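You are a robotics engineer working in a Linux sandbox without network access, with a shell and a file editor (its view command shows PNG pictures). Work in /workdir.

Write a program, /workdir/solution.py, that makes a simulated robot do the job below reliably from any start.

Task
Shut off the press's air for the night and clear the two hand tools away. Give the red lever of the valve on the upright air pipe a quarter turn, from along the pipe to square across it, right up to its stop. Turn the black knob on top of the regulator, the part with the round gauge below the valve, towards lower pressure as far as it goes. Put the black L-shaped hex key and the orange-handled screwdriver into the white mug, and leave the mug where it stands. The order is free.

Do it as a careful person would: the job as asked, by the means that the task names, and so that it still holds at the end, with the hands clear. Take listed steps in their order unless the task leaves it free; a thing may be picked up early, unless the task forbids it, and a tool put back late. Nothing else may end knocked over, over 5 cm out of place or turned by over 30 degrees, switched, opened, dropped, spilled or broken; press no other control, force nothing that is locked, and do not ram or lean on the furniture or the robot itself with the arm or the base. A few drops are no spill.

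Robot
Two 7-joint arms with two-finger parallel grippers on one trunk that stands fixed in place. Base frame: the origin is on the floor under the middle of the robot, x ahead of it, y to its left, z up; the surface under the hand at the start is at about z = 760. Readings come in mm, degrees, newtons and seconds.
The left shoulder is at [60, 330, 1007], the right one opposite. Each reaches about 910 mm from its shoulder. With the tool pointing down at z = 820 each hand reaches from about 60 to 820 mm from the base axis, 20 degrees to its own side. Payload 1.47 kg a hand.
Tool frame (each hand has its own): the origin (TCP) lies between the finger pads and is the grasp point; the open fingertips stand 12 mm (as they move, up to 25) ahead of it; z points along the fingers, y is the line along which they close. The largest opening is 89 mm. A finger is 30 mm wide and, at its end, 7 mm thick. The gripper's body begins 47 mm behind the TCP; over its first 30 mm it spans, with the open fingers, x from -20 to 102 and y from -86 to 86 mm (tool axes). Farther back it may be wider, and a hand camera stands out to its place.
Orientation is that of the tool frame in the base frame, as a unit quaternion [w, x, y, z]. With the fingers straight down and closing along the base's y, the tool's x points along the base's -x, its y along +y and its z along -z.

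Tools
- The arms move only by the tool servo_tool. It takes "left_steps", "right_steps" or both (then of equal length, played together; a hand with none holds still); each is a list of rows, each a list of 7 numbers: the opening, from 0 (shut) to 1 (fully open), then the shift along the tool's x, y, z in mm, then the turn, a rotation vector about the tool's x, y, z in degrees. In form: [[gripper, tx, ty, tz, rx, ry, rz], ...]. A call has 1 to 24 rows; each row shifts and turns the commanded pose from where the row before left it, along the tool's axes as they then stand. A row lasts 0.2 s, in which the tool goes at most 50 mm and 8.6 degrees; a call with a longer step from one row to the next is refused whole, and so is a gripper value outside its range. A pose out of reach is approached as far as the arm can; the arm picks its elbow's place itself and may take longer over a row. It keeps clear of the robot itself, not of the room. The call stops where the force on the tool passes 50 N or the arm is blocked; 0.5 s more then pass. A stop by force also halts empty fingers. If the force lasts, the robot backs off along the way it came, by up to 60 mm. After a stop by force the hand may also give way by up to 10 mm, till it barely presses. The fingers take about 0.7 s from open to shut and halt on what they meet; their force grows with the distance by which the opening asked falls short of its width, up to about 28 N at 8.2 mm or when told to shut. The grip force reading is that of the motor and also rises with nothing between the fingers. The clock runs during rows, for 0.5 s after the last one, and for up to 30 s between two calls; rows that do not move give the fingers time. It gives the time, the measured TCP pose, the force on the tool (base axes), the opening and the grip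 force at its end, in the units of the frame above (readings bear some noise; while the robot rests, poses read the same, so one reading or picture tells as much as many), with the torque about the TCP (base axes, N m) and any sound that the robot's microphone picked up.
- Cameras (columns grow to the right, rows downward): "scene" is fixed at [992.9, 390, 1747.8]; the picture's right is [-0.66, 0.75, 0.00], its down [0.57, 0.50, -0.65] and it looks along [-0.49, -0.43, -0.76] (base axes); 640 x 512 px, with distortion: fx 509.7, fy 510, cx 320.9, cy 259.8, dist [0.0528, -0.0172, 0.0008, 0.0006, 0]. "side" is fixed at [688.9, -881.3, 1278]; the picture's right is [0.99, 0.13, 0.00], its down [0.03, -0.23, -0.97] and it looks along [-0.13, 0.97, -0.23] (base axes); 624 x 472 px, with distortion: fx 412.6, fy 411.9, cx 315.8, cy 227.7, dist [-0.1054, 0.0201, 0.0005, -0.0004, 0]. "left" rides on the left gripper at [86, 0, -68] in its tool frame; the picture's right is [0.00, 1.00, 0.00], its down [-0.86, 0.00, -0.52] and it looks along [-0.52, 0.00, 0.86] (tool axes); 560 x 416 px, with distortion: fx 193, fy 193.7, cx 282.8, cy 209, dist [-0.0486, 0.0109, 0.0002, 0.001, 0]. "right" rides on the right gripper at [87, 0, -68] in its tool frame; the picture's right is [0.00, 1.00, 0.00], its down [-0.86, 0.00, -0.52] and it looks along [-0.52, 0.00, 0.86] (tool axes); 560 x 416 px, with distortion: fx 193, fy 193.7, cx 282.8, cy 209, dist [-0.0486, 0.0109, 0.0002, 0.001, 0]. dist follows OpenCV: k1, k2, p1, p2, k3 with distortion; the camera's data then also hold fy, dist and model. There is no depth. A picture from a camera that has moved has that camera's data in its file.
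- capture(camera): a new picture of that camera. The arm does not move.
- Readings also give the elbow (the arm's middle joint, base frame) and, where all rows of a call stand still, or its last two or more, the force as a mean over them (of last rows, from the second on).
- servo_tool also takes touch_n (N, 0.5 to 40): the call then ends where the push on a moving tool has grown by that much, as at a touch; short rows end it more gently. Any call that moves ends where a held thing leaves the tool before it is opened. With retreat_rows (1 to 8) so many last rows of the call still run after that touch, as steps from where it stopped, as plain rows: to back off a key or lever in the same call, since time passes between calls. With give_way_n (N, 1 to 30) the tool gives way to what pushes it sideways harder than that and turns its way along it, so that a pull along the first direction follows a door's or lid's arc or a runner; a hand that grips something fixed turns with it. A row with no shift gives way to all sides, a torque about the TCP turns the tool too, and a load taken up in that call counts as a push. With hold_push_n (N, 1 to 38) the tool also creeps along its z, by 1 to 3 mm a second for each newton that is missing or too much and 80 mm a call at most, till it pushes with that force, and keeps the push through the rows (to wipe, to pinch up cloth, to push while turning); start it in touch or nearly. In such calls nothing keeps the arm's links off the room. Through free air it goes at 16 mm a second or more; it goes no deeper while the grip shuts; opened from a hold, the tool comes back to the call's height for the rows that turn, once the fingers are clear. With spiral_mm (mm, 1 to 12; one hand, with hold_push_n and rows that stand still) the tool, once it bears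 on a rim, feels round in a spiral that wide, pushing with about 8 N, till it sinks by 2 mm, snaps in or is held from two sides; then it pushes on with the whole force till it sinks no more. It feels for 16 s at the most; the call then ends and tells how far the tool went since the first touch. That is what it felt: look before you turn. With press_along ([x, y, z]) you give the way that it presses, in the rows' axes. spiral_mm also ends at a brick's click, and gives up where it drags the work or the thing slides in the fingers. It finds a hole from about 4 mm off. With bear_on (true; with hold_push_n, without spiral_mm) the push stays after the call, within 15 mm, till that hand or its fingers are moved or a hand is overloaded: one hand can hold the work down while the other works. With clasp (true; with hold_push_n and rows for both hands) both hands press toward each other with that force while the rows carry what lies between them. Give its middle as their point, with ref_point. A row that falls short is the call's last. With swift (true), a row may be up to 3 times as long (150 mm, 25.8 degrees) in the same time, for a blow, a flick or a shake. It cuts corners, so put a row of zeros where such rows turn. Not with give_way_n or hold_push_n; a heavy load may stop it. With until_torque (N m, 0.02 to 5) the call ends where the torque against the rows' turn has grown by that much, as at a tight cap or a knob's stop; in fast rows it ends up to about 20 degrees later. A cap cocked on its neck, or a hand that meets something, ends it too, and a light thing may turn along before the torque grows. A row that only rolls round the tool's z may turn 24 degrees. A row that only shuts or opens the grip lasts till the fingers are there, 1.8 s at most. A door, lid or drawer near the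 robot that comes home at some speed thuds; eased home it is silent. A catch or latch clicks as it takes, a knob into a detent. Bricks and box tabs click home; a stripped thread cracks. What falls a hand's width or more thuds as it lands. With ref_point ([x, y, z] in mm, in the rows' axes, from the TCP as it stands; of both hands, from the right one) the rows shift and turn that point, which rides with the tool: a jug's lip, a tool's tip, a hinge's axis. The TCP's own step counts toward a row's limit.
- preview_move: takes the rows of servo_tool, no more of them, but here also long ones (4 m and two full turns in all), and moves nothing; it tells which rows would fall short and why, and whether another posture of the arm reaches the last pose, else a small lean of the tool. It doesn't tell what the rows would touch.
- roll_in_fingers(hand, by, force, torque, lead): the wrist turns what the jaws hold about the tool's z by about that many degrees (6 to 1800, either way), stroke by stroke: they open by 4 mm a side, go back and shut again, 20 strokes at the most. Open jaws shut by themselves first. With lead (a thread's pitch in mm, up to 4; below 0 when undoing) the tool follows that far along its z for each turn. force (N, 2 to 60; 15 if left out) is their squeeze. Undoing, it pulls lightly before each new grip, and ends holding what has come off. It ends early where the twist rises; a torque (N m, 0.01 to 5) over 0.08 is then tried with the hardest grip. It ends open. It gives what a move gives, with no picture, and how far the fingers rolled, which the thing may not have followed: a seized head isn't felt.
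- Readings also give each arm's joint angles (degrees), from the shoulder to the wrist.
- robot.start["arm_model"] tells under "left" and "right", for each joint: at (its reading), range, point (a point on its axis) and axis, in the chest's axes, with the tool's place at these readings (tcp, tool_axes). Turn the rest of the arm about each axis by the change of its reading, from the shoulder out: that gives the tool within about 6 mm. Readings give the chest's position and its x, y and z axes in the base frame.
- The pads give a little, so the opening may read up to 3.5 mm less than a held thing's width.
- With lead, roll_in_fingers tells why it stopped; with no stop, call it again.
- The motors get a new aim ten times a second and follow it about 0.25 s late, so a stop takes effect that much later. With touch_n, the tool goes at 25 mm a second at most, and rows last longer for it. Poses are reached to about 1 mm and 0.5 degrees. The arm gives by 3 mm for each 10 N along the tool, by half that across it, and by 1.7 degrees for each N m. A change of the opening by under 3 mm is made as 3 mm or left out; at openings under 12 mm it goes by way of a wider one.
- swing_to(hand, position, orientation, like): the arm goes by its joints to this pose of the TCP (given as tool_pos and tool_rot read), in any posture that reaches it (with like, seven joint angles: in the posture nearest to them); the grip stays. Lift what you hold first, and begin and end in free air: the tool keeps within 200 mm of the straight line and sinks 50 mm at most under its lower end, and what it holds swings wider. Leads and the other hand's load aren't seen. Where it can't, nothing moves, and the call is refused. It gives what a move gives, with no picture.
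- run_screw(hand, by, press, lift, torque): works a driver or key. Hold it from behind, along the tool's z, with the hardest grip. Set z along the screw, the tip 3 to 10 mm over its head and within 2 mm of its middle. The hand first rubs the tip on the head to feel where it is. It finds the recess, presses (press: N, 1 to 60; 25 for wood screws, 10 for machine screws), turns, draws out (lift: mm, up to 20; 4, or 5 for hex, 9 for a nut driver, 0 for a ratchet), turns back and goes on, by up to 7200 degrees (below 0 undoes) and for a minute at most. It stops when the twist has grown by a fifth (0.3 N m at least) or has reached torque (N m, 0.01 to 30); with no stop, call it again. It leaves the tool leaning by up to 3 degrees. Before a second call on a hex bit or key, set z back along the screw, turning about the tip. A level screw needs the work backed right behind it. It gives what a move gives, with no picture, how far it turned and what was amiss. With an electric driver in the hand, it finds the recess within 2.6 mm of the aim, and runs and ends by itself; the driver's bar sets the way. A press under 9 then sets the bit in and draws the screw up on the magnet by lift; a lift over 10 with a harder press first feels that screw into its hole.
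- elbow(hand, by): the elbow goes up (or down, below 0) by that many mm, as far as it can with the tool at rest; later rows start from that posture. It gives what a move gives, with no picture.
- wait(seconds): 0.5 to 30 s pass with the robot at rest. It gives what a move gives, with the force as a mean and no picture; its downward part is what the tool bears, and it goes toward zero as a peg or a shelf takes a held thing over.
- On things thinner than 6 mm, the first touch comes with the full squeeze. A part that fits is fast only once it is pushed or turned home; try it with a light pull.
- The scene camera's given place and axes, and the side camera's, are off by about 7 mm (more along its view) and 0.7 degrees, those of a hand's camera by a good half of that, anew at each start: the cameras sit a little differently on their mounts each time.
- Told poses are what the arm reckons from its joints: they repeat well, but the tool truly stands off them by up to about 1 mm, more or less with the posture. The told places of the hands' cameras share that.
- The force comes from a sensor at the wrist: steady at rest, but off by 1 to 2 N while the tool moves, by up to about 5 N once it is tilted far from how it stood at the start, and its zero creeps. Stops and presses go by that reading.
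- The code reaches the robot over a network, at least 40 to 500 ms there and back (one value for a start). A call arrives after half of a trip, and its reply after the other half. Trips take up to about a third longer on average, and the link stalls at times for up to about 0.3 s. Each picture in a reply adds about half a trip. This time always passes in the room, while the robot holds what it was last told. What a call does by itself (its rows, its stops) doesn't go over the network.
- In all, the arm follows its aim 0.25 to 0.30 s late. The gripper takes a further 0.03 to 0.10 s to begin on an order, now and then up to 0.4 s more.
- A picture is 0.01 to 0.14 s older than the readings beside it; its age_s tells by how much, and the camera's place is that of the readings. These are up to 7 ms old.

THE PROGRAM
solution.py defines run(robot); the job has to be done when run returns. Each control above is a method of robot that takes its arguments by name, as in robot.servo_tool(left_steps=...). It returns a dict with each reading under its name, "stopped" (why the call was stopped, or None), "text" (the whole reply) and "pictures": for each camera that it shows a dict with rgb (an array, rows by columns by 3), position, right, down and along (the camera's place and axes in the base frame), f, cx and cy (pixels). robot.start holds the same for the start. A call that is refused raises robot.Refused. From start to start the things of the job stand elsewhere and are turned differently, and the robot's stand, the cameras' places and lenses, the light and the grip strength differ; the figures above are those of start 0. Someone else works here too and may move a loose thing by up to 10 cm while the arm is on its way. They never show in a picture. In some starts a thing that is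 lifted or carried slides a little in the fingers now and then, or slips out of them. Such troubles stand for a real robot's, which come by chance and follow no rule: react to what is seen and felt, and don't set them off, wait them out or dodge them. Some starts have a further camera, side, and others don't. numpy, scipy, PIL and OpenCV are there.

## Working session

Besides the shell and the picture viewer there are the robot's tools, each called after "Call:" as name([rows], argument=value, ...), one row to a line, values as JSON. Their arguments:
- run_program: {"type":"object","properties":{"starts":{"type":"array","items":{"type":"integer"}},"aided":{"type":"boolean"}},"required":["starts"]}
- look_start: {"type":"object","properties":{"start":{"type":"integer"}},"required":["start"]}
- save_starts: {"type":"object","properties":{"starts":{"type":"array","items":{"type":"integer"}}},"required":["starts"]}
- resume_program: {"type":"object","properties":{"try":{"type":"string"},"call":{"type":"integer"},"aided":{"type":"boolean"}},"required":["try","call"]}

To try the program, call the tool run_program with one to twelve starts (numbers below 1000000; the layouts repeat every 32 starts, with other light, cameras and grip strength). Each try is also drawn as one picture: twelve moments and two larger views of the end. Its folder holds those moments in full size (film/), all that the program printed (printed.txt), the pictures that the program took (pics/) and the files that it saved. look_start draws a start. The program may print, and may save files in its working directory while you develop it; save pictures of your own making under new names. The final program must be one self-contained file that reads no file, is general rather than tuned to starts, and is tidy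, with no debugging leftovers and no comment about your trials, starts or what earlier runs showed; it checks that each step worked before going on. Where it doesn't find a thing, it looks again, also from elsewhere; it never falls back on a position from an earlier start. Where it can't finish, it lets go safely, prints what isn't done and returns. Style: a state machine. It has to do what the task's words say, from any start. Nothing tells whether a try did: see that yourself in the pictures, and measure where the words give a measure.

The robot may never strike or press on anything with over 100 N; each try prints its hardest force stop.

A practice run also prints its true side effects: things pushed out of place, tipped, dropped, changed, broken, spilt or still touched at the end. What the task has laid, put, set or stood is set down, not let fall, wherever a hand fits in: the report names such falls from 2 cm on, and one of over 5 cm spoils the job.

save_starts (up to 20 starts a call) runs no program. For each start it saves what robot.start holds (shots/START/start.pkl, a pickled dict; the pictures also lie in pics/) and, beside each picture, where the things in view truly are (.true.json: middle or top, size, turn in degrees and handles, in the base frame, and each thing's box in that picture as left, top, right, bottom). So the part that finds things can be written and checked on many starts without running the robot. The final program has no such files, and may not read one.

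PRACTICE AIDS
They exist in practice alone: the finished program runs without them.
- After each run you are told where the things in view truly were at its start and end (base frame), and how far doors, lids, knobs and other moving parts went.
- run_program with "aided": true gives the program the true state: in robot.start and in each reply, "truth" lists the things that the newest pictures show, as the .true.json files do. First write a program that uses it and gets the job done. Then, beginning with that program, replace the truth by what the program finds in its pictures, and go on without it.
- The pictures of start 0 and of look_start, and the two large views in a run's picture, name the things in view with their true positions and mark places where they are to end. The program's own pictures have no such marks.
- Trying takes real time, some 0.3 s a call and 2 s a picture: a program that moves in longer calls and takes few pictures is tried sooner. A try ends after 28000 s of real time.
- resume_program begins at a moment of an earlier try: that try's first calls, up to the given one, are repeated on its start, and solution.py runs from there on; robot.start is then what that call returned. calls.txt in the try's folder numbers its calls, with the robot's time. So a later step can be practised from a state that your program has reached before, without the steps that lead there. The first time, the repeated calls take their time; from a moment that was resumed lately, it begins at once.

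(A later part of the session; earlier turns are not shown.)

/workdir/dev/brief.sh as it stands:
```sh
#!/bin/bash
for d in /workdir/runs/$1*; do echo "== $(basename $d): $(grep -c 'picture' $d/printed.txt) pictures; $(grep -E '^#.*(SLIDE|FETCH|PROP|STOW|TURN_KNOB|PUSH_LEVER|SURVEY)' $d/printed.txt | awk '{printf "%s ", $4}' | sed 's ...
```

Call:
run_program(starts=[203,139,171,235,150,153,154,161,151,185,186,159], aided=true)

```text
start 203: the program ran to its end; ended at 376 s after 217 calls; force stops 0; side effects: none; picture: runs/029_start203/film.png
truly, at the start (base frame, mm): red air valve middle [821.0, 250.0, 1179.0], turned to 0.0 degrees (shut 90.0, open 0.0); pressure knob middle [850.0, 155.0, 971.0], turned to 200.0 degrees (shut 0.0, open 320.0); hex key middle [689.0, -53.0, 762.0], turned -167.0 degrees; mug middle [271.0, 169.0, 807.0], turned -135.0 degrees; cross screwdriver middle [806.0, 12.0, 775.0], turned 105.0 degrees
truly, at the end (base frame, mm): red air valve middle [821.0, 304.0, 1125.0], turned to 90.0 degrees (shut 90.0, open 0.0); pressure knob middle [850.0, 155.0, 971.0], turned to -0.0 degrees (shut 0.0, open 320.0); hex key middle [301.0, 200.0, 813.0], turned -103.0 degrees; mug middle [271.0, 169.0, 807.0], turned -135.0 degrees; cross screwdriver middle [293.0, 199.0, 866.0], turned 67.0 degrees
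truly, parts that move: red air valve turns from 90 (shut) to 0 (open) degrees: 0 at the start, 0 to 90 on the way, 90 at the end; pressure knob turns from 0 (shut) to 320 (open) degrees: 200 at the start, -0 to 200 on the way, -0 at the end; gauge needle turns from 0 (shut) to 270 (open) degrees: 1.1 at the start, 1.1 to 1.1 on the way, 1.1 at the end

start 139: the program ran to its end; ended at 400 s after 211 calls; force stops 0; side effects: none; picture: runs/029_start139/film.png
truly, at the start (base frame, mm): red air valve middle [821.0, 250.0, 1179.0], turned to 0.0 degrees (shut 90.0, open 0.0); pressure knob middle [850.0, 155.0, 971.0], turned to 200.0 degrees (shut 0.0, open 320.0); hex key middle [689.0, -53.0, 762.0], turned -167.0 degrees; mug middle [271.0, 169.0, 807.0], turned -135.0 degrees; cross screwdriver middle [806.0, 12.0, 775.0], turned 105.0 degrees
truly, at the end (base frame, mm): red air valve middle [821.0, 304.0, 1125.0], turned to 90.0 degrees (shut 90.0, open 0.0); pressure knob middle [850.0, 155.0, 971.0], turned to -0.0 degrees (shut 0.0, open 320.0); hex key middle [269.0, 169.0, 814.0], turned 76.0 degrees; mug middle [271.0, 169.0, 807.0], turned -135.0 degrees; cross screwdriver middle [266.0, 166.0, 863.0], turned -134.0 degrees
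truly, parts that move: red air valve turns from 90 (shut) to 0 (open) degrees: 0 at the start, 0 to 90 on the way, 90 at the end; pressure knob turns from 0 (shut) to 320 (open) degrees: 200 at the start, -0 to 200 on the way, -0 at the end; gauge needle turns from 0 (shut) to 270 (open) degrees: 1.1 at the start, 1.1 to 1.1 on the way, 1.1 at the end

start 171: the program ran to its end; ended at 428 s after 228 calls; force stops 0; side effects: none; picture: runs/029_start171/film.png
truly, at the start (base frame, mm): red air valve middle [821.0, 250.0, 1179.0], turned to 0.0 degrees (shut 90.0, open 0.0); pressure knob middle [850.0, 155.0, 971.0], turned to 200.0 degrees (shut 0.0, open 320.0); hex key middle [689.0, -53.0, 762.0], turned -167.0 degrees; mug middle [271.0, 169.0, 807.0], turned -135.0 degrees; cross screwdriver middle [806.0, 12.0, 775.0], turned 105.0 degrees
truly, at the end (base frame, mm): red air valve middle [821.0, 304.0, 1125.0], turned to 90.0 degrees (shut 90.0, open 0.0); pressure knob middle [850.0, 155.0, 971.0], turned to -0.0 degrees (shut 0.0, open 320.0); hex key middle [266.0, 170.0, 814.0], turned 68.0 degrees; mug middle [271.0, 169.0, 807.0], turned -135.0 degrees; cross screwdriver middle [265.0, 171.0, 866.0], turned -127.0 degrees
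truly, parts that move: red air valve turns from 90 (shut) to 0 (open) degrees: 0 at the start, 0 to 90 on the way, 90 at the end; pressure knob turns from 0 (shut) to 320 (open) degrees: 200 at the start, -0 to 200 on the way, -0 at the end; gauge needle turns from 0 (shut) to 270 (open) degrees: 135 at the start, 1.1 to 135 on the way, 1.1 at the end

start 235: the program ran to its end; ended at 510 s after 256 calls; force stops 0; side effects: none; picture: runs/029_start235/film.png
truly, at the start (base frame, mm): red air valve middle [821.0, 250.0, 1179.0], turned to 0.0 degrees (shut 90.0, open 0.0); pressure knob middle [850.0, 155.0, 971.0], turned to 200.0 degrees (shut 0.0, open 320.0); hex key middle [689.0, -53.0, 762.0], turned -167.0 degrees; mug middle [271.0, 169.0, 807.0], turned -135.0 degrees; cross screwdriver middle [806.0, 12.0, 775.0], turned 105.0 degrees
truly, at the end (base frame, mm): red air valve middle [821.0, 304.0, 1125.0], turned to 90.0 degrees (shut 90.0, open 0.0); pressure knob middle [850.0, 155.0, 971.0], turned to -0.0 degrees (shut 0.0, open 320.0); hex key middle [274.0, 164.0, 814.0], turned 96.0 degrees; mug middle [272.0, 169.0, 807.0], turned -135.0 degrees; cross screwdriver middle [268.0, 164.0, 862.0], turned -129.0 degrees
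truly, parts that move: red air valve turns from 90 (shut) to 0 (open) degrees: 0 at the start, 0 to 90 on the way, 90 at the end; pressure knob turns from 0 (shut) to 320 (open) degrees: 200 at the start, -0 to 200 on the way, -0 at the end; gauge needle turns from 0 (shut) to 270 (open) degrees: 135 at the start, 1.1 to 135 on the way, 1.1 at the end

start 150: the program ran to its end; ended at 412 s after 202 calls; force stops 0; side effects: none; picture: runs/029_start150/film.png
truly, at the start (base frame, mm): red air valve middle [821.0, 50.0, 1179.0], turned to 0.0 degrees (shut 90.0, open 0.0); pressure knob middle [850.0, -45.0, 971.0], turned to 200.0 degrees (shut 0.0, open 320.0); hex key middle [503.0, 62.0, 762.0], turned -77.0 degrees; mug middle [444.0, -156.0, 807.0], turned -10.0 degrees; cross screwdriver middle [721.0, -166.0, 775.0], turned 51.0 degrees
truly, at the end (base frame, mm): red air valve middle [821.0, 104.0, 1125.0], turned to 90.0 degrees (shut 90.0, open 0.0); pressure knob middle [850.0, -45.0, 971.0], turned to 0.0 degrees (shut 0.0, open 320.0); hex key middle [429.0, -166.0, 815.0], turned 104.0 degrees; mug middle [444.0, -156.0, 807.0], turned -10.0 degrees; cross screwdriver middle [414.0, -134.0, 868.0], turned 159.0 degrees
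truly, parts that move: red air valve turns from 90 (shut) to 0 (open) degrees: 0 at the start, 0 to 90 on the way, 90 at the end; pressure knob turns from 0 (shut) to 320 (open) degrees: 200 at the start, -0 to 200 on the way, 0 at the end; gauge needle turns from 0 (shut) to 270 (open) degrees: 135 at the start, 1.1 to 135 on the way, 1.1 at the end

start 153: the program ran to its end; ended at 367 s after 217 calls; force stops 0; side effects: none; picture: runs/029_start153/film.png
truly, at the start (base frame, mm): red air valve middle [871.0, 0.0, 1179.0], turned to 0.0 degrees (shut 90.0, open 0.0); pressure knob middle [900.0, -95.0, 971.0], turned to 200.0 degrees (shut 0.0, open 320.0); hex key middle [621.0, -80.0, 762.0], turned 109.0 degrees; mug middle [348.0, -75.0, 807.0], turned -32.0 degrees; cross screwdriver middle [816.0, -189.0, 775.0], turned 53.0 degrees
truly, at the end (base frame, mm): red air valve middle [871.0, 54.0, 1125.0], turned to 90.0 degrees (shut 90.0, open 0.0); pressure knob middle [900.0, -95.0, 971.0], turned to -0.0 degrees (shut 0.0, open 320.0); hex key middle [335.0, -79.0, 814.0], turned 102.0 degrees; mug middle [348.0, -74.0, 807.0], turned -32.0 degrees; cross screwdriver middle [310.0, -63.0, 862.0], turned -176.0 degrees
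truly, parts that move: red air valve turns from 90 (shut) to 0 (open) degrees: 0 at the start, 0 to 90 on the way, 90 at the end; pressure knob turns from 0 (shut) to 320 (open) degrees: 200 at the start, -0 to 200 on the way, -0 at the end; gauge needle turns from 0 (shut) to 270 (open) degrees: 135 at the start, 1.1 to 135 on the way, 1.1 at the end

start 154: the program ran to its end; ended at 373 s after 193 calls; force stops 0; side effects: none; picture: runs/029_start154/film.png
truly, at the start (base frame, mm): red air valve middle [871.0, 200.0, 1179.0], turned to 0.0 degrees (shut 90.0, open 0.0); pressure knob middle [900.0, 105.0, 971.0], turned to 200.0 degrees (shut 0.0, open 320.0); hex key middle [608.0, -5.0, 762.0], turned 43.0 degrees; mug middle [400.0, 90.0, 807.0], turned -114.0 degrees; cross screwdriver middle [799.0, 7.0, 775.0], turned -36.0 degrees
truly, at the end (base frame, mm): red air valve middle [871.0, 254.0, 1125.0], turned to 90.0 degrees (shut 90.0, open 0.0); pressure knob middle [900.0, 105.0, 971.0], turned to -0.0 degrees (shut 0.0, open 320.0); hex key middle [413.0, 124.0, 815.0], turned -79.0 degrees; mug middle [400.0, 90.0, 807.0], turned -114.0 degrees; cross screwdriver middle [395.0, 86.0, 868.0], turned -150.0 degrees
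truly, parts that move: red air valve turns from 90 (shut) to 0 (open) degrees: 0 at the start, 0 to 90 on the way, 90 at the end; pressure knob turns from 0 (shut) to 320 (open) degrees: 200 at the start, -0 to 200 on the way, -0 at the end; gauge needle turns from 0 (shut) to 270 (open) degrees: 1.1 at the start, 1.1 to 1.1 on the way, 1.1 at the end

start 161: the program ran to its end; ended at 344 s after 182 calls; force stops 0; side effects: none; picture: runs/029_start161/film.png
truly, at the start (base frame, mm): red air valve middle [821.0, 50.0, 1179.0], turned to 0.0 degrees (shut 90.0, open 0.0); pressure knob middle [850.0, -45.0, 971.0], turned to 200.0 degrees (shut 0.0, open 320.0); hex key middle [553.0, 134.0, 762.0], turned 70.0 degrees; mug middle [379.0, -103.0, 807.0], turned -153.0 degrees; cross screwdriver middle [676.0, -200.0, 775.0], turned -40.0 degrees
truly, at the end (base frame, mm): red air valve middle [821.0, 104.0, 1125.0], turned to 90.0 degrees (shut 90.0, open 0.0); pressure knob middle [850.0, -45.0, 971.0], turned to -0.0 degrees (shut 0.0, open 320.0); hex key middle [402.0, -112.0, 814.0], turned 129.0 degrees; mug middle [379.0, -104.0, 807.0], turned -152.0 degrees; cross screwdriver middle [404.0, -116.0, 863.0], turned -51.0 degrees
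truly, parts that move: red air valve turns from 90 (shut) to 0 (open) degrees: 0 at the start, 0 to 90 on the way, 90 at the end; pressure knob turns from 0 (shut) to 320 (open) degrees: 200 at the start, -0 to 200 on the way, -0 at the end; gauge needle turns from 0 (shut) to 270 (open) degrees: 1.1 at the start, 1.1 to 1.1 on the way, 1.1 at the end

start 151: the program ran to its end; ended at 459 s after 207 calls; force stops 0; side effects: none; picture: runs/029_start151/film.png
truly, at the start (base frame, mm): red air valve middle [821.0, 50.0, 1179.0], turned to 0.0 degrees (shut 90.0, open 0.0); pressure knob middle [850.0, -45.0, 971.0], turned to 200.0 degrees (shut 0.0, open 320.0); hex key middle [661.0, 161.0, 762.0], turned -117.0 degrees; mug middle [381.0, 12.0, 807.0], turned -153.0 degrees; cross screwdriver middle [748.0, -88.0, 775.0], turned -151.0 degrees
truly, at the end (base frame, mm): red air valve middle [821.0, 104.0, 1125.0], turned to 90.0 degrees (shut 90.0, open 0.0); pressure knob middle [850.0, -45.0, 971.0], turned to 0.0 degrees (shut 0.0, open 320.0); hex key middle [408.0, 16.0, 815.0], turned -168.0 degrees; mug middle [381.0, 12.0, 807.0], turned -152.0 degrees; cross screwdriver middle [417.0, 27.0, 864.0], turned 1.0 degrees
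truly, parts that move: red air valve turns from 90 (shut) to 0 (open) degrees: 0 at the start, 0 to 90 on the way, 90 at the end; pressure knob turns from 0 (shut) to 320 (open) degrees: 200 at the start, -0 to 200 on the way, 0 at the end; gauge needle turns from 0 (shut) to 270 (open) degrees: 135 at the start, 1.1 to 135 on the way, 1.1 at the end

start 185: the program ran to its end; ended at 674 s after 335 calls; force stops 0; side effects: none; picture: runs/029_start185/film.png
truly, at the start (base frame, mm): red air valve middle [871.0, 0.0, 1179.0], turned to 0.0 degrees (shut 90.0, open 0.0); pressure knob middle [900.0, -95.0, 971.0], turned to 200.0 degrees (shut 0.0, open 320.0); hex key middle [621.0, -80.0, 762.0], turned 109.0 degrees; mug middle [348.0, -75.0, 807.0], turned -32.0 degrees; cross screwdriver middle [816.0, -189.0, 775.0], turned 53.0 degrees
truly, at the end (base frame, mm): red air valve middle [871.0, 54.0, 1125.0], turned to 90.0 degrees (shut 90.0, open 0.0); pressure knob middle [900.0, -95.0, 971.0], turned to -0.0 degrees (shut 0.0, open 320.0); hex key middle [333.0, -78.0, 814.0], turned 78.0 degrees; mug middle [348.0, -75.0, 807.0], turned -32.0 degrees; cross screwdriver middle [347.0, -59.0, 868.0], turned -69.0 degrees
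truly, parts that move: red air valve turns from 90 (shut) to 0 (open) degrees: 0 at the start, 0 to 90 on the way, 90 at the end; pressure knob turns from 0 (shut) to 320 (open) degrees: 200 at the start, -0 to 200 on the way, -0 at the end; gauge needle turns from 0 (shut) to 270 (open) degrees: 1.1 at the start, 1.1 to 1.1 on the way, 1.1 at the end

start 186: the program ran to its end; ended at 432 s after 230 calls; force stops 0; side effects: none; picture: runs/029_start186/film.png
truly, at the start (base frame, mm): red air valve middle [871.0, 200.0, 1179.0], turned to 0.0 degrees (shut 90.0, open 0.0); pressure knob middle [900.0, 105.0, 971.0], turned to 200.0 degrees (shut 0.0, open 320.0); hex key middle [608.0, -5.0, 762.0], turned 43.0 degrees; mug middle [400.0, 90.0, 807.0], turned -114.0 degrees; cross screwdriver middle [799.0, 7.0, 775.0], turned -36.0 degrees
truly, at the end (base frame, mm): red air valve middle [871.0, 254.0, 1125.0], turned to 90.0 degrees (shut 90.0, open 0.0); pressure knob middle [900.0, 105.0, 971.0], turned to -0.0 degrees (shut 0.0, open 320.0); hex key middle [430.0, 120.0, 815.0], turned -119.0 degrees; mug middle [400.0, 90.0, 807.0], turned -114.0 degrees; cross screwdriver middle [384.0, 98.0, 862.0], turned -168.0 degrees
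truly, parts that move: red air valve turns from 90 (shut) to 0 (open) degrees: 0 at the start, 0 to 90 on the way, 90 at the end; pressure knob turns from 0 (shut) to 320 (open) degrees: 200 at the start, -0 to 200 on the way, -0 at the end; gauge needle turns from 0 (shut) to 270 (open) degrees: 1.1 at the start, 1.1 to 1.1 on the way, 1.1 at the end

start 159: the program ran to its end; ended at 328 s after 165 calls; force stops 0; side effects: none; picture: runs/029_start159/film.png
truly, at the start (base frame, mm): red air valve middle [821.0, 50.0, 1179.0], turned to 0.0 degrees (shut 90.0, open 0.0); pressure knob middle [850.0, -45.0, 971.0], turned to 200.0 degrees (shut 0.0, open 320.0); hex key middle [590.0, -324.0, 762.0], turned -177.0 degrees; mug middle [412.0, -273.0, 807.0], turned -167.0 degrees; cross screwdriver middle [723.0, -198.0, 775.0], turned -96.0 degrees
truly, at the end (base frame, mm): red air valve middle [821.0, 104.0, 1125.0], turned to 90.0 degrees (shut 90.0, open 0.0); pressure knob middle [850.0, -45.0, 971.0], turned to -0.0 degrees (shut 0.0, open 320.0); hex key middle [415.0, -287.0, 813.0], turned 84.0 degrees; mug middle [411.0, -273.0, 807.0], turned -167.0 degrees; cross screwdriver middle [417.0, -289.0, 863.0], turned -111.0 degrees
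truly, parts that move: red air valve turns from 90 (shut) to 0 (open) degrees: 0 at the start, 0 to 90 on the way, 90 at the end; pressure knob turns from 0 (shut) to 320 (open) degrees: 200 at the start, -0 to 200 on the way, -0 at the end; gauge needle turns from 0 (shut) to 270 (open) degrees: 1.1 at the start, 1.1 to 1.1 on the way, 1.1 at the end
```

```bash
cd /workdir && dev/brief.sh 029; grep -h bared_bench runs/029*/printed.txt | awk '{print $2}' | sort | uniq -c; grep -E "FETCH .* screwdriver" -A12 runs/029*/printed.txt | grep -E "FETCH|w (0\.0|[3-9]\.[0-9]|1[0-9]\.[0-9]) |Setback|true" | cut -c6-200
```

```text
== 029_start139: 24 pictures; ? K V f p ? p ST ST 
Setback in 'prop': the hex key slipped out of the fingers.
== 029_start150: 20 pictures; ? K K V f p ST ST 
Setback in 'turn_knob': the gauge still shows pressure.
== 029_start151: 22 pictures; ? K V p ? p ST f ST 
Setback in 'prop': the hex key slipped out of the fingers.
== 029_start153: 24 pictures; ? K V f ? f f p ST ST 
Setback in 'fetch': the fingers met something on their way in.
== 029_start154: 19 pictures; ? K V f p ? ST ST 
Setback in 'prop': the hex key slipped out of the fingers.
== 029_start159: 16 pictures; ? K V p ST ST 
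== 029_start161: 18 pictures; ? K V f p ST ST 
== 029_start171: 27 pictures; ? K V f ? f f p ST ST 
Setback in 'fetch': the fingers did not close on the screwdriver.
== 029_start185: 41 pictures; ? K V f ? f f p f p f p f p f p ST ST 
Setback in 'fetch': the fingers met something on their way in.
== 029_start186: 25 pictures; ? K V f p ? p ST ST ? ST ? ST 
Setback in 'prop': the hex key slipped out of the fingers.
Setback in 'stow': the screwdriver slipped out of the fingers.
Setback in 'stow': the screwdriver slipped out of the fingers.
== 029_start203: 25 pictures; ? K V f f p ST ST ? ST 
Setback in 'stow': the screwdriver slipped out of the fingers.
== 029_start235: 31 pictures; ? K V f f p ST ? f p ST ST 
Setback in 'stow': the hex key slipped out of the fingers.
      1 [0.01]
      4 [0.02]
      2 [0.03]
      1 [0.04]
     16 [0.0]
029_start139/printed.txt:#116 t=200 cpu=22 FETCH hex key fetch screwdriver left n7 cost 7.0
029_start139/printed.txt-     #122 t=213 l n1 [788.4, 60.6, 788.7] F [-1.2, 0.0, 1.9] w 6.0   
029_start139/printed.txt-     #123 t=218 l n22 [577.9, 214.4, 789.0] F [0.1, 0.3, -0.7] w 6.0   
029_start139/printed.txt-        true cross screwdriver [595.0, 166.0, 776.0] 105.0 0
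029_start150/printed.txt:#129 t=239 cpu=40 FETCH hex key fetch screwdriver right n7 cost 5.1
029_start150/printed.txt-     #135 t=252 r n1 [742.7, -140.3, 788.7] F [1.0, 1.2, 2.4] w 6.1   
029_start150/printed.txt-     #136 t=254 r n11 [653.5, -73.8, 788.5] F [2.1, 0.9, 3.4] w 6.1   
029_start150/printed.txt-        true cross screwdriver [632.0, -100.0, 775.0] 51.0 3
029_start151/printed.txt:#174 t=374 cpu=44 FETCH screwdriver fetch screwdriver right n7 cost 2.4
029_start151/printed.txt-     #180 t=387 r n1 [686.1, -122.7, 788.7] F [-0.1, 0.5, -0.1] w 5.9   
029_start151/printed.txt-     #181 t=391 r n16 [510.6, -160.3, 788.2] F [1.1, 1.2, 1.0] w 5.9   
029_start151/printed.txt-        true cross screwdriver [572.0, -126.0, 775.0] -151.0 7
029_start153/printed.txt:#113 t=177 cpu=16 FETCH hex key fetch screwdriver right n7 cost 5.0
029_start153/printed.txt-Setback in 'fetch': the fingers met something on their way in.
029_start153/printed.txt:#146 t=235 cpu=27 FETCH hex key fetch screwdriver right n7 cost 6.8
029_start153/printed.txt-     #153 t=244 r n1 [830.8, -167.9, 788.5] F [0.1, -0.1, -0.3] w 6.5   
029_start153/printed.txt-     #154 t=248 r n16 [655.9, -204.3, 788.4] F [-0.9, 0.3, 0.0] w 6.5   
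029_start153/printed.txt-        true cross screwdriver [640.0, -225.0, 775.0] 53.0 0
029_start154/printed.txt:#116 t=211 cpu=18 FETCH hex key fetch screwdriver left n7 cost 6.6
029_start154/printed.txt-     #123 t=222 l n1 [818.5, -8.1, 789.1] F [0.2, 0.7, 1.0] w 6.0   
029_start154/printed.txt-     #124 t=227 l n22 [609.6, 143.6, 790.9] F [1.6, -0.2, 2.9] w 6.0   
029_start154/printed.txt-        true cross screwdriver [601.0, 150.0, 775.0] -36.0 3
029_start154/printed.txt-        true cross screwdriver [598.0, 146.0, 775.0] -36.0 22
029_start161/printed.txt:#112 t=203 cpu=17 FETCH hex key fetch screwdriver right n7 cost 3.7
029_start161/printed.txt-     #118 t=215 r n1 [702.5, -222.2, 788.5] F [0.3, -1.0, 0.1] w 5.9   
029_start161/printed.txt-     #119 t=218 r n11 [594.1, -199.5, 789.0] F [1.2, -0.8, 0.6] w 5.9   
029_start161/printed.txt-        true cross screwdriver [567.0, -178.0, 776.0] -39.0 5
029_start171/printed.txt:#109 t=184 cpu=22 FETCH hex key fetch screwdriver left n7 cost 7.3
029_start171/printed.txt-     #115 t=193 l n1 [788.2, 86.9, 796.7] F [-2.0, 1.0, 8.3] w 0.0   
029_start171/printed.txt-        true cross screwdriver [821.0, 16.0, 775.0] 112.0 22
029_start171/printed.txt-Setback in 'fetch': the fingers did not close on the screwdriver.
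029_start171/printed.txt:#152 t=258 cpu=35 FETCH hex key fetch screwdriver left n7 cost 7.3
029_start171/printed.txt-     #158 t=269 l n1 [793.0, 90.6, 790.8] F [-0.4, -1.0, 2.6] w 6.0   
029_start171/printed.txt-     #159 t=274 l n22 [538.3, 142.6, 791.1] F [0.9, 0.1, 1.1] w 6.0   
029_start171/printed.txt-        true cross screwdriver [568.0, 68.0, 776.0] 109.0 3
029_start185/printed.txt:#118 t=188 cpu=16 FETCH hex key fetch screwdriver right n7 cost 5.2
029_start185/printed.txt-Setback in 'fetch': the fingers met something on their way in.
029_start185/printed.txt:#151 t=248 cpu=27 FETCH hex key fetch screwdriver right n7 cost 7.1
029_start185/printed.txt-     #157 t=259 r n1 [832.5, -166.8, 791.7] F [0.8, 0.6, 2.5] w 6.0   
029_start185/printed.txt-        true cross screwdriver [808.0, -180.0, 776.0] 35.0 31
029_start185/printed.txt-     #158 t=263 r n16 [655.1, -203.7, 791.6] F [-0.3, -0.1, -0.6] w 6.0   
029_start185/printed.txt-        true cross screwdriver [631.0, -217.0, 777.0] 34.0 32
029_start186/printed.txt:#111 t=187 cpu=18 FETCH hex key fetch screwdriver left n7 cost 7.0
029_start186/printed.txt-     #117 t=196 l n1 [820.8, -9.4, 789.3] F [-0.1, 0.1, 0.2] w 6.4   
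029_start186/printed.txt-     #118 t=201 l n22 [610.2, 144.0, 788.9] F [1.3, 0.2, 1.7] w 6.0   
029_start186/printed.txt-        true cross screwdriver [589.0, 160.0, 775.0] -36.0 0
029_start203/printed.txt:#110 t=167 cpu=22 FETCH hex key fetch screwdriver left n7 cost 7.2
029_start203/printed.txt-     #116 t=178 l n1 [785.9, 87.3, 790.7] F [-0.1, -1.8, 2.7] w 5.9   
029_start203/printed.txt-        true cross screwdriver [831.0, 23.0, 775.0] 125.0 13
029_start203/printed.txt-     #117 t=184 l n22 [573.5, 242.1, 790.7] F [0.2, -0.9, 0.4] w 5.9   
029_start203/printed.txt-        true cross screwdriver [618.0, 175.0, 775.0] 124.0 6
029_start235/printed.txt:#110 t=183 cpu=22 FETCH hex key fetch screwdriver left n7 cost 7.2
029_start235/printed.txt-     #116 t=196 l n1 [784.4, 83.9, 791.3] F [-0.8, -0.4, 2.1] w 6.0   
029_start235/printed.txt-        true cross screwdriver [827.0, 21.0, 775.0] 122.0 15
029_start235/printed.txt-     #117 t=201 l n22 [573.1, 238.9, 791.2] F [-0.1, 0.0, 0.2] w 6.0   
029_start235/printed.txt-        true cross screwdriver [619.0, 176.0, 775.0] 126.0 7
```

```bash
cd /workdir && awk '/TURN_KNOB/{p=1} /PUSH_LEVER/{p=0} p' runs/029_start150/printed.txt | cut -c1-220; grep "fitting" runs/029_start150/printed.txt | head -12
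```

```text
#38 t=64 cpu=7 TURN_KNOB knob turn_knob None right n4 cost 4.3
     #43 t=75 r n13 [839.9, -46.5, 981.3] F [2.8, -2.2, 0.3] w 32.3 [-0.11, 0.25, 0.12] stopped in row 8 (right hand): the torque grew by the amount asked; the com 
     #48 t=84 r n13 [840.3, -47.0, 980.6] F [3.0, -1.8, 0.5] w 32.3 [-0.13, 0.34, 0.08] stopped in row 9 (right hand): the torque grew by the amount asked; the com 
     #53 t=93 r n13 [839.7, -45.1, 981.1] F [3.5, -2.2, 0.6] w 32.3 [0.25, 0.06, 0.21] stopped in row 5 (right hand): the torque grew by the amount asked; the com 
   picture 06 right
   camera_offset [[-2.68, -4.15, 6.74]]
   fitting [850.5  51.4   0.1  -0. ] err [0.5 1.4 0.1 0. ]
   find_pointer [53.75, 0.9399999976158142]
Setback in 'turn_knob': the gauge still shows pressure.
#59 t=100 cpu=8 RECOVER 
#59 t=100 cpu=8 CHOOSE 
#59 t=100 cpu=9 APPROACH knob turn_knob None right n4 cost 4.5
   picture 07 right
   fitting [850.3  51.5   0.1  -0. ] err [0.3 1.5 0.1 0. ]
   find_pointer [None, 0.0]
#62 t=104 cpu=9 TURN_KNOB knob turn_knob None right n4 cost 4.5
     #67 t=117 r n13 [839.8, -47.8, 981.7] F [4.0, -3.4, 0.4] w 33.3 [0.17, 0.01, 0.12] stopped in row 10 (right hand): the torque grew by the amount asked; the co 
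     #72 t=126 r n13 [840.1, -47.5, 981.8] F [2.0, -2.3, 1.4] w 33.3 [-0.15, 0.36, 0.18] stopped in row 11 (right hand): the torque grew by the amount asked; the co 
     #77 t=135 r n13 [840.3, -47.1, 981.6] F [3.3, -4.0, 1.9] w 33.3 [0.15, 0.36, 0.02] stopped in row 9 (right hand): the torque grew by the amount asked; the com 
     #82 t=144 r n13 [840.5, -48.5, 982.4] F [3.2, -1.2, 1.3] w 33.3 [-0.02, 0.32, 0.17] stopped in row 12 (right hand): the torque grew by the amount asked; the co 
     #87 t=151 r n13 [839.2, -42.5, 981.0] F [4.0, -2.6, -0.1] w 33.3 [0.24, 0.18, 0.12] stopped in row 2 (right hand): the torque grew by the amount asked; the com 
   picture 08 right
   fitting [850.2  51.5   0.1  -0. ] err [0.2 1.5 0.1 0. ]
   find_pointer [132.38, 0.9200000166893005]
#93 t=157 cpu=10 CHOOSE 
#93 t=157 cpu=10 APPROACH valve push_lever None left n10 cost 2.9
   picture 09 left
   camera_offset [[2.17, 1.78, -3.93]]
   fitting [850.2  51.5   0.1  -0. ] err [0.2 1.5 0.1 0. ]
   find_pointer [0.09, 1.0]
   find_fitting [[839.5, 54.7, 0.0, 4.28, 0.0, 0.0], 0.8199999928474426]
   find_fitting [[851.83, 51.37, 0.0, -0.82, 0.0, 0.0], 0.8500000238418579]
   fitting [851.7  51.4  -0.8  -0. ] err [ 1.7  1.4 -0.8  0. ]
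   fitting [850.5  51.5   0.1  -0. ] err [0.5 1.5 0.1 0. ]
   fitting [850.6  51.4   0.1  -0. ] err [0.6 1.4 0.1 0. ]
   fitting [850.5  51.4   0.1  -0. ] err [0.5 1.4 0.1 0. ]
   fitting [850.3  51.5   0.1  -0. ] err [0.3 1.5 0.1 0. ]
   fitting [850.2  51.5   0.1  -0. ] err [0.2 1.5 0.1 0. ]
   fitting [850.2  51.5   0.1  -0. ] err [0.2 1.5 0.1 0. ]
```

```bash
cd /workdir && awk '/APPROACH hex key/{p=1} p' runs/029_start185/printed.txt | grep -v "find \|picture\|camera_offset" | cut -c1-170 | head -190
```

```text
#111 t=172 cpu=15 APPROACH hex key fetch screwdriver right n7 cost 5.7
   noted screwdriver [ 816.  -189.2 -127.2   -4.2] err [-0.  -0.2 -0.2  0. ]
   noted hex key [631.8 -73.2 109.5  -0. ] err [-3.7  1.8  0.5  0. ]
#118 t=188 cpu=16 FETCH hex key fetch screwdriver right n7 cost 5.2
     #119 t=192 r n1 [806.5, -202.0, 843.7] F [-0.4, 0.3, -0.1] w 25.7   
     #120 t=194 r n2 [821.4, -183.7, 819.0] F [-0.2, 0.1, 0.0] w 25.7   
     #121 t=196 r n1 [830.3, -172.1, 802.3] F [-1.1, 0.4, 0.6] w 25.7  stopped in row 1 (right hand): the force on the tool changed by as much as  
Setback in 'fetch': the fingers met something on their way in.
#121 t=196 cpu=16 RECOVER 
     #122 t=197 r n4 [799.4, -211.6, 863.6] F [0.0, 0.1, -0.5] w 25.7   
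#122 t=197 cpu=16 SURVEY 
   noted mug [334.7 -63.9 -33.   -0. ] err [ 2.4  1.3 -1.   0. ]
   orange_in_mug [0.0]
   streak_in_mug [152, 0.05999999865889549]
   noted screwdriver [ 820.5 -188.4 -128.8   -4.2] err [ 4.5  0.6 -1.8  0. ]
   noted hex key [636.8 -72.4 109.3  -0. ] err [1.3 2.6 0.3 0. ]
#130 t=209 cpu=19 CHOOSE 
#130 t=209 cpu=21 APPROACH hex key fetch hex key right n7 cost 2.7
   noted hex key [634.5 -74.7 109.5  -0. ] err [-1.   0.3  0.5  0. ]
#136 t=222 cpu=22 FETCH hex key fetch hex key right n7 cost 2.2
     #137 t=225 r n1 [601.0, -37.7, 856.1] F [-0.1, -0.2, 0.4] w 24.5   
     #138 t=227 r n2 [598.9, -40.2, 821.9] F [0.0, -0.2, 0.3] w 24.5   
     #139 t=229 r n1 [599.2, -39.8, 789.3] F [-0.1, 0.0, 0.5] w 24.5   
     #140 t=230 r n3 [599.4, -39.6, 785.8] F [-0.1, -0.1, 0.7] w 24.5  stopped in row 3 (right hand): the force on the tool changed by as much as  
     #141 t=231 r n2 [599.5, -39.4, 785.7] F [-3.4, -2.1, 7.2] w 24.5   
     #142 t=232 r n1 [600.6, -39.6, 785.5] F [-1.2, -1.1, 7.3] w 5.5   
     #143 t=236 r n11 [543.3, -134.7, 785.4] F [-0.5, -0.2, 1.6] w 5.5   
        true hex key [565.0, -175.0, 763.0] 110.0 0
     #144 t=237 r n1 [543.1, -134.6, 785.7] F [-1.0, -0.3, 2.8] w 12.7   
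     #145 t=238 r n3 [542.2, -135.1, 874.8] F [0.3, -0.3, 0.1] w 12.7   
     #146 t=240 r n1 [542.7, -135.2, 874.6] F [-0.2, 0.0, 0.3] w 88.3   
   noted hex key [ 578.8 -169.8  110.    -0. ] err [-0.6 -0.   0.   0. ]
#147 t=240 cpu=23 CHOOSE 
#147 t=240 cpu=26 APPROACH hex key fetch screwdriver right n7 cost 8.0
   noted screwdriver [ 815.7 -189.4 -127.3   -4.2] err [-0.3 -0.4 -0.3  0. ]
#151 t=248 cpu=27 FETCH hex key fetch screwdriver right n7 cost 7.1
     #152 t=252 r n1 [800.3, -188.7, 843.8] F [-0.4, 0.2, -0.2] w 26.4   
     #153 t=253 r n2 [815.7, -178.9, 820.0] F [-0.2, -0.5, 0.4] w 26.4   
     #154 t=255 r n1 [831.7, -166.6, 792.6] F [-0.4, 0.1, -0.2] w 26.4   
     #155 t=257 r n3 [832.0, -166.9, 790.3] F [-0.5, -0.3, 0.5] w 26.4  stopped in row 3 (right hand): the force on the tool changed by as much as  
     #156 t=258 r n1 [832.0, -166.8, 790.3] F [-0.5, -0.2, 0.2] w 26.4   
     #157 t=259 r n1 [832.5, -166.8, 791.7] F [0.8, 0.6, 2.5] w 6.0   
        true cross screwdriver [808.0, -180.0, 776.0] 35.0 31
     #158 t=263 r n16 [655.1, -203.7, 791.6] F [-0.3, -0.1, -0.6] w 6.0   
        true cross screwdriver [631.0, -217.0, 777.0] 34.0 32
     #159 t=264 r n1 [655.3, -203.8, 791.6] F [-0.6, -0.1, -0.1] w 25.9   
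     #160 t=265 r n3 [629.2, -220.5, 867.4] F [-0.3, 0.1, 0.1] w 25.9   
     #161 t=267 r n1 [629.3, -220.3, 867.4] F [-0.5, 0.3, 0.0] w 88.8   
   noted screwdriver [ 629.4 -217.  -148.5   -4.2] err [ 0.4 -3.  -2.5  0. ]
#162 t=267 cpu=28 CHOOSE 
#162 t=267 cpu=34 APPROACH hex key prop hex key right n9 cost 1.7
   noted screwdriver [ 632.2 -220.7 -151.7   -4.2] err [ 3.2 -6.7 -5.7  0. ]
   noted hex key [ 579.4 -169.9  110.    -0. ] err [ 0.  -0.1  0.   0. ]
#165 t=277 cpu=35 PROP hex key prop hex key right n9 cost 1.1
     #166 t=280 r n1 [571.7, -149.7, 854.5] F [-0.2, -0.2, 0.2] w 23.5   
     #167 t=281 r n2 [572.4, -149.7, 821.2] F [0.1, 0.1, 0.8] w 23.5   
     #168 t=283 r n1 [571.9, -150.0, 789.0] F [0.0, -0.3, 0.6] w 23.5   
     #169 t=284 r n3 [572.3, -150.5, 786.0] F [0.0, -0.2, 0.7] w 23.5  stopped in row 3 (right hand): the force on the tool changed by as much as  
     #170 t=285 r n2 [572.7, -150.4, 785.9] F [-3.1, -1.4, 7.9] w 24.5   
     #171 t=287 r n1 [573.0, -149.6, 785.7] F [-2.5, -1.1, 9.4] w 6.5   
     #172 t=291 r n20 [653.2, -171.4, 792.5] F [0.0, 0.0, 0.2] w 6.5   
        true hex key [652.0, -201.0, 774.0] 118.0 12
     #173 t=292 r n1 [653.6, -171.9, 792.6] F [0.0, -0.1, 0.0] w 12.7   
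     #174 t=293 r n2 [645.9, -159.2, 858.9] F [0.0, -0.4, -0.5] w 12.7   
     #175 t=295 r n1 [646.3, -159.3, 859.7] F [-0.1, 0.0, 0.5] w 88.3   
   noted screwdriver [ 630.5 -220.  -148.2   -4.2] err [ 0.5 -6.  -2.2  0. ]
   noted hex key [ 666.4 -194.3  118.4   13.1] err [-0.1 -0.5  0.4 -1.5]
#176 t=295 cpu=37 CHOOSE 
#176 t=295 cpu=47 APPROACH hex key fetch hex key right n7 cost 1.6
   noted screwdriver [ 629.1 -218.2 -148.3   -4.2] err [-0.9 -4.2 -2.3  0. ]
   noted hex key [ 665.2 -194.4  118.1   13.6] err [-1.3 -0.5  0.1 -1.1]
#179 t=310 cpu=49 FETCH hex key fetch hex key right n7 cost 1.3
     #180 t=313 r n1 [626.4, -166.1, 854.8] F [-0.2, -0.2, 0.3] w 24.5   
     #181 t=314 r n2 [625.7, -166.0, 821.9] F [-0.4, 0.0, 0.3] w 24.5   
     #182 t=316 r n1 [625.2, -166.5, 789.0] F [-0.2, -0.1, 0.2] w 24.5   
     #183 t=318 r n3 [625.8, -166.7, 785.5] F [-0.5, -0.5, 1.0] w 24.5  stopped in row 3 (right hand): the force on the tool changed by as much as  
     #184 t=319 r n2 [626.0, -166.7, 785.4] F [-2.3, -1.0, 6.8] w 24.5   
     #185 t=320 r n1 [626.3, -165.7, 785.4] F [-0.8, -0.3, 6.6] w 5.5   
     #186 t=324 r n13 [517.2, -142.1, 785.1] F [0.0, -0.3, 0.0] w 5.5   
        true hex key [544.0, -177.0, 775.0] 118.0 16
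     #187 t=325 r n1 [517.4, -142.1, 785.5] F [0.1, -0.1, 1.1] w 12.7   
        true hex key [546.0, -179.0, 762.0] 119.0 0
     #188 t=326 r n3 [516.7, -142.8, 874.9] F [-0.5, -0.1, 0.7] w 12.7   
     #189 t=327 r n1 [516.9, -142.5, 874.9] F [-0.7, 0.1, 0.5] w 88.3   
   noted screwdriver [ 632.2 -218.2 -148.    -4.2] err [ 2.2 -4.2 -2.   0. ]
   noted hex key [ 558.  -171.8  118.5   -0. ] err [-1.3 -0.3 -0.5  0. ]
#190 t=327 cpu=50 CHOOSE 
#190 t=327 cpu=57 APPROACH hex key prop hex key right n9 cost 1.5
   noted screwdriver [ 632.9 -221.  -149.2   -4.2] err [ 2.9 -7.  -3.2  0. ]
   noted hex key [ 559.1 -172.2  118.3   -0. ] err [-0.3 -0.6 -0.7  0. ]
#193 t=339 cpu=58 PROP hex key prop hex key right n9 cost 1.0
     #194 t=342 r n1 [548.1, -153.7, 854.5] F [-0.3, -0.2, 0.3] w 24.5   
     #195 t=343 r n2 [548.8, -153.3, 821.1] F [-0.2, -0.4, 0.3] w 24.5   
     #196 t=345 r n1 [548.9, -153.8, 788.9] F [0.0, -0.3, 0.5] w 24.5   
     #197 t=346 r n3 [549.3, -153.9, 786.0] F [-0.3, -0.2, 0.9] w 24.5  stopped in row 3 (right hand): the force on the tool changed by as much as  
     #198 t=347 r n2 [549.8, -153.6, 785.9] F [-3.4, -1.3, 8.3] w 24.7   
     #199 t=348 r n1 [550.2, -153.1, 785.6] F [-2.5, -1.0, 8.3] w 6.5   
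     #200 t=354 r n22 [645.2, -176.2, 792.2] F [-0.4, 0.3, 1.2] w 6.5   
        true hex key [653.0, -205.0, 774.0] 136.0 12
     #201 t=355 r n1 [645.2, -176.2, 792.2] F [-0.2, 0.1, 0.5] w 12.7   
     #202 t=356 r n2 [634.6, -166.5, 859.2] F [-0.2, -0.5, -0.3] w 12.7   
     #203 t=357 r n1 [634.8, -166.5, 860.6] F [-0.1, 0.0, 0.3] w 88.3   
   noted screwdriver [ 632.5 -218.9 -147.9   -4.2] err [ 2.5 -4.9 -1.9  0. ]
   noted hex key [ 664.3 -193.8  135.9   12.8] err [ 0.7 -0.8 -0.1 -1.2]
#204 t=357 cpu=59 CHOOSE 
#204 t=357 cpu=69 APPROACH hex key fetch hex key right n7 cost 2.0
   noted screwdriver [ 630.7 -217.6 -148.4   -4.2] err [ 0.7 -3.6 -2.4  0. ]
   noted hex key [ 663.  -193.9  135.8   13.2] err [-0.6 -0.9 -0.2 -0.8]
#207 t=371 cpu=71 FETCH hex key fetch hex key right n7 cost 1.7
     #208 t=375 r n1 [607.4, -189.3, 855.6] F [0.0, 0.1, 0.2] w 24.5   
     #209 t=376 r n2 [612.6, -182.2, 822.6] F [-0.2, -0.1, 0.1] w 24.5   
     #210 t=378 r n1 [618.9, -176.4, 791.7] F [-0.6, -0.1, 0.5] w 24.5   
     #211 t=379 r n3 [619.3, -175.9, 791.6] F [0.0, 0.5, 0.9] w 24.5  stopped in row 3 (right hand): the force on the tool changed by as much as  
     #212 t=380 r n2 [619.8, -176.0, 791.3] F [-1.2, -0.1, 5.6] w 24.5   
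     #213 t=382 r n1 [619.8, -176.5, 788.8] F [0.4, -0.1, 3.6] w 5.5   
     #214 t=385 r n13 [510.5, -154.0, 789.2] F [-0.3, -0.4, 1.0] w 5.3   
        true hex key [545.0, -179.0, 779.0] 138.0 21
     #215 t=386 r n1 [510.5, -154.0, 789.1] F [-0.1, -0.1, 0.4] w 12.7   
        true hex key [546.0, -183.0, 762.0] 136.0 0
     #216 t=387 r n3 [501.5, -164.1, 876.5] F [-0.2, -0.2, -0.2] w 12.7   
     #217 t=389 r n1 [502.0, -163.9, 876.9] F [0.0, -0.2, 0.3] w 88.8   
   noted screwdriver [ 633.1 -218.3 -151.5   -4.2] err [ 4.1 -3.3 -3.5  0. ]
   noted hex key [ 556.5 -171.5  136.3   -0. ] err [-0.2  0.5  0.3  0. ]
#218 t=389 cpu=72 CHOOSE 
#218 t=389 cpu=78 APPROACH hex key prop hex key right n9 cost 1.5
   noted screwdriver [ 634.3 -220.4 -152.7   -4.2] err [ 5.3 -5.4 -4.7  0. ]
   noted hex key [ 557.8 -171.8  136.2   -0. ] err [1.1 0.2 0.2 0. ]
#221 t=400 cpu=80 PROP hex key prop hex key right n9 cost 1.0
     #222 t=402 r n1 [541.0, -157.2, 854.7] F [-0.4, -0.3, 0.3] w 24.0   
     #223 t=403 r n2 [543.2, -156.4, 821.2] F [0.1, 0.1, -0.4] w 24.0   
     #224 t=405 r n1 [542.7, -157.4, 788.8] F [0.0, 0.2, 0.4] w 24.0   
     #225 t=406 r n3 [542.7, -157.3, 785.9] F [-0.1, -0.2, 0.7] w 24.0  stopped in row 3 (right hand): the force on the tool changed by as much as  
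     #226 t=408 r n2 [543.0, -156.9, 785.8] F [-3.1, -1.4, 8.1] w 24.5   
     #227 t=409 r n1 [543.8, -156.3, 785.8] F [-2.4, -0.2, 8.9] w 6.5   
     #228 t=414 r n21 [649.0, -176.5, 792.7] F [0.5, 0.3, 2.0] w 6.5   
        true hex key [654.0, -205.0, 774.0] 132.0 12
     #229 t=416 r n1 [649.2, -176.8, 792.5] F [0.0, -0.2, 0.4] w 12.7   
     #230 t=417 r n2 [638.9, -165.9, 860.1] F [0.1, -0.3, 0.2] w 12.7   
     #231 t=419 r n1 [639.5, -166.5, 860.0] F [-0.2, -0.3, 0.3] w 88.8   
   noted screwdriver [ 632.3 -219.8 -150.6   -4.2] err [ 2.3 -4.8 -1.6  0. ]
   noted hex key [ 666.5 -194.8  132.3   12.3] err [ 1.1 -1.   0.3 -1.1]
#232 t=419 cpu=81 CHOOSE 
#232 t=419 cpu=113 APPROACH hex key fetch hex key right n7 cost 2.0
   noted screwdriver [ 630.7 -218.3 -151.    -4.2] err [ 0.7 -3.3 -2.   0. ]
   noted hex key [ 665.2 -194.1  132.2   12.7] err [-0.1 -0.4  0.2 -0.7]
#235 t=452 cpu=114 FETCH hex key fetch hex key right n7 cost 1.6
     #236 t=456 r n1 [610.2, -186.5, 855.9] F [0.0, 0.1, 0.1] w 24.5   
     #237 t=457 r n2 [616.1, -179.2, 822.8] F [-0.4, -0.2, 0.1] w 24.5   
     #238 t=459 r n1 [622.1, -173.5, 792.4] F [0.0, -0.1, 0.7] w 24.5   
     #239 t=460 r n3 [622.3, -173.4, 791.3] F [-0.4, 0.1, 0.8] w 24.5  stopped in row 3 (right hand): the force on the tool changed by as much as  
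     #240 t=461 r n2 [623.8, -174.0, 790.9] F [-1.4, -0.6, 5.7] w 24.7   
     #241 t=462 r n1 [622.4, -174.6, 788.9] F [-0.3, -0.4, 3.8] w 5.5   
     #242 t=465 r n13 [514.9, -151.4, 789.3] F [0.1, -0.1, 0.3] w 5.5   
        true hex key [548.0, -179.0, 776.0] 135.0 17
     #243 t=466 r n1 [514.8, -151.5, 789.4] F [0.1, -0.1, 0.1] w 12.7   
        true hex key [549.0, -182.0, 762.0] 133.0 0
     #244 t=468 r n3 [504.8, -160.8, 876.9] F [-0.2, -0.2, -0.3] w 12.7   
     #245 t=469 r n1 [505.2, -160.0, 876.9] F [-0.4, 0.0, 0.1] w 88.8   
   noted screwdriver [ 632.2 -219.2 -152.5   -4.2] err [ 2.2 -4.2 -3.5  0. ]
   noted hex key [ 559.4 -171.2  133.    -0. ] err [-0.8  0.4  0.   0. ]
#246 t=469 cpu=115 CHOOSE 
#246 t=469 cpu=122 APPROACH hex key prop hex key right n9 cost 1.5
   noted screwdriver [ 632.7 -219.9 -156.    -4.2] err [ 2.7 -4.9 -7.   0. ]
   noted hex key [ 560.2 -171.4  133.    -0. ] err [-0.   0.1 -0.   0. ]
#249 t=480 cpu=123 PROP hex key prop hex key right n9 cost 1.0
     #250 t=482 r n1 [545.2, -155.8, 855.4] F [0.1, -0.1, 0.4] w 23.5   
     #251 t=484 r n2 [545.8, -155.5, 821.6] F [-0.5, 0.3, 0.4] w 23.5   
     #252 t=486 r n1 [545.9, -156.4, 789.0] F [0.0, -0.1, 0.4] w 23.5   
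     #253 t=487 r n3 [546.0, -156.3, 785.7] F [-0.1, -0.2, 1.1] w 23.5  stopped in row 3 (right hand): the force on the tool changed by as much as  
     #254 t=488 r n2 [546.3, -156.0, 785.6] F [-3.3, -1.5, 8.7] w 24.0   
     #255 t=489 r n1 [547.2, -155.1, 785.6] F [-0.1, 0.0, 5.8] w 6.5   
     #256 t=494 r n21 [650.1, -176.9, 792.9] F [0.2, -0.4, -0.1] w 6.5   
        true hex key [654.0, -206.0, 775.0] 129.0 12
     #257 t=495 r n1 [650.0, -176.9, 793.0] F [0.2, -0.5, 0.2] w 12.7   
     #258 t=496 r n2 [641.1, -165.2, 860.4] F [0.1, 0.0, 0.8] w 12.7   
     #259 t=498 r n1 [640.5, -165.8, 860.3] F [0.2, -0.3, 0.2] w 88.8   
   noted screwdriver [ 632.5 -219.8 -151.2   -4.2] err [ 2.5 -4.8 -2.2  0. ]
   noted hex key [ 666.8 -196.1  128.9   12.8] err [ 0.9 -0.7 -0.1 -1.2]
#260 t=498 cpu=124 CHOOSE 
#260 t=498 cpu=130 APPROACH hex key stow hex key right n6 cost 6.4
   noted screwdriver [ 630.3 -215.5 -152.    -4.2] err [ 0.3 -0.5 -3.   0. ]
   noted hex key [ 666.  -193.9  129.    13.3] err [ 0.1  1.5  0.  -0.7]
#265 t=510 cpu=132 CHOOSE 
#265 t=510 cpu=165 APPROACH hex key fetch hex key right n7 cost 2.3
   noted screwdriver [ 630.4 -218.3 -151.6   -4.2] err [ 0.4 -3.3 -2.6  0. ]
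   noted hex key [ 665.7 -196.2  128.6   13.2] err [-0.2 -0.8 -0.4 -0.9]
#268 t=544 cpu=167 FETCH hex key fetch hex key right n7 cost 1.6
     #269 t=548 r n1 [610.1, -182.3, 855.3] F [0.1, -0.3, -0.1] w 23.5   
     #270 t=548 r n2 [618.0, -178.0, 823.5] F [-0.5, -0.5, 0.0] w 23.5   
     #271 t=551 r n1 [624.6, -173.5, 792.0] F [-0.5, -0.1, 0.5] w 23.5   
```

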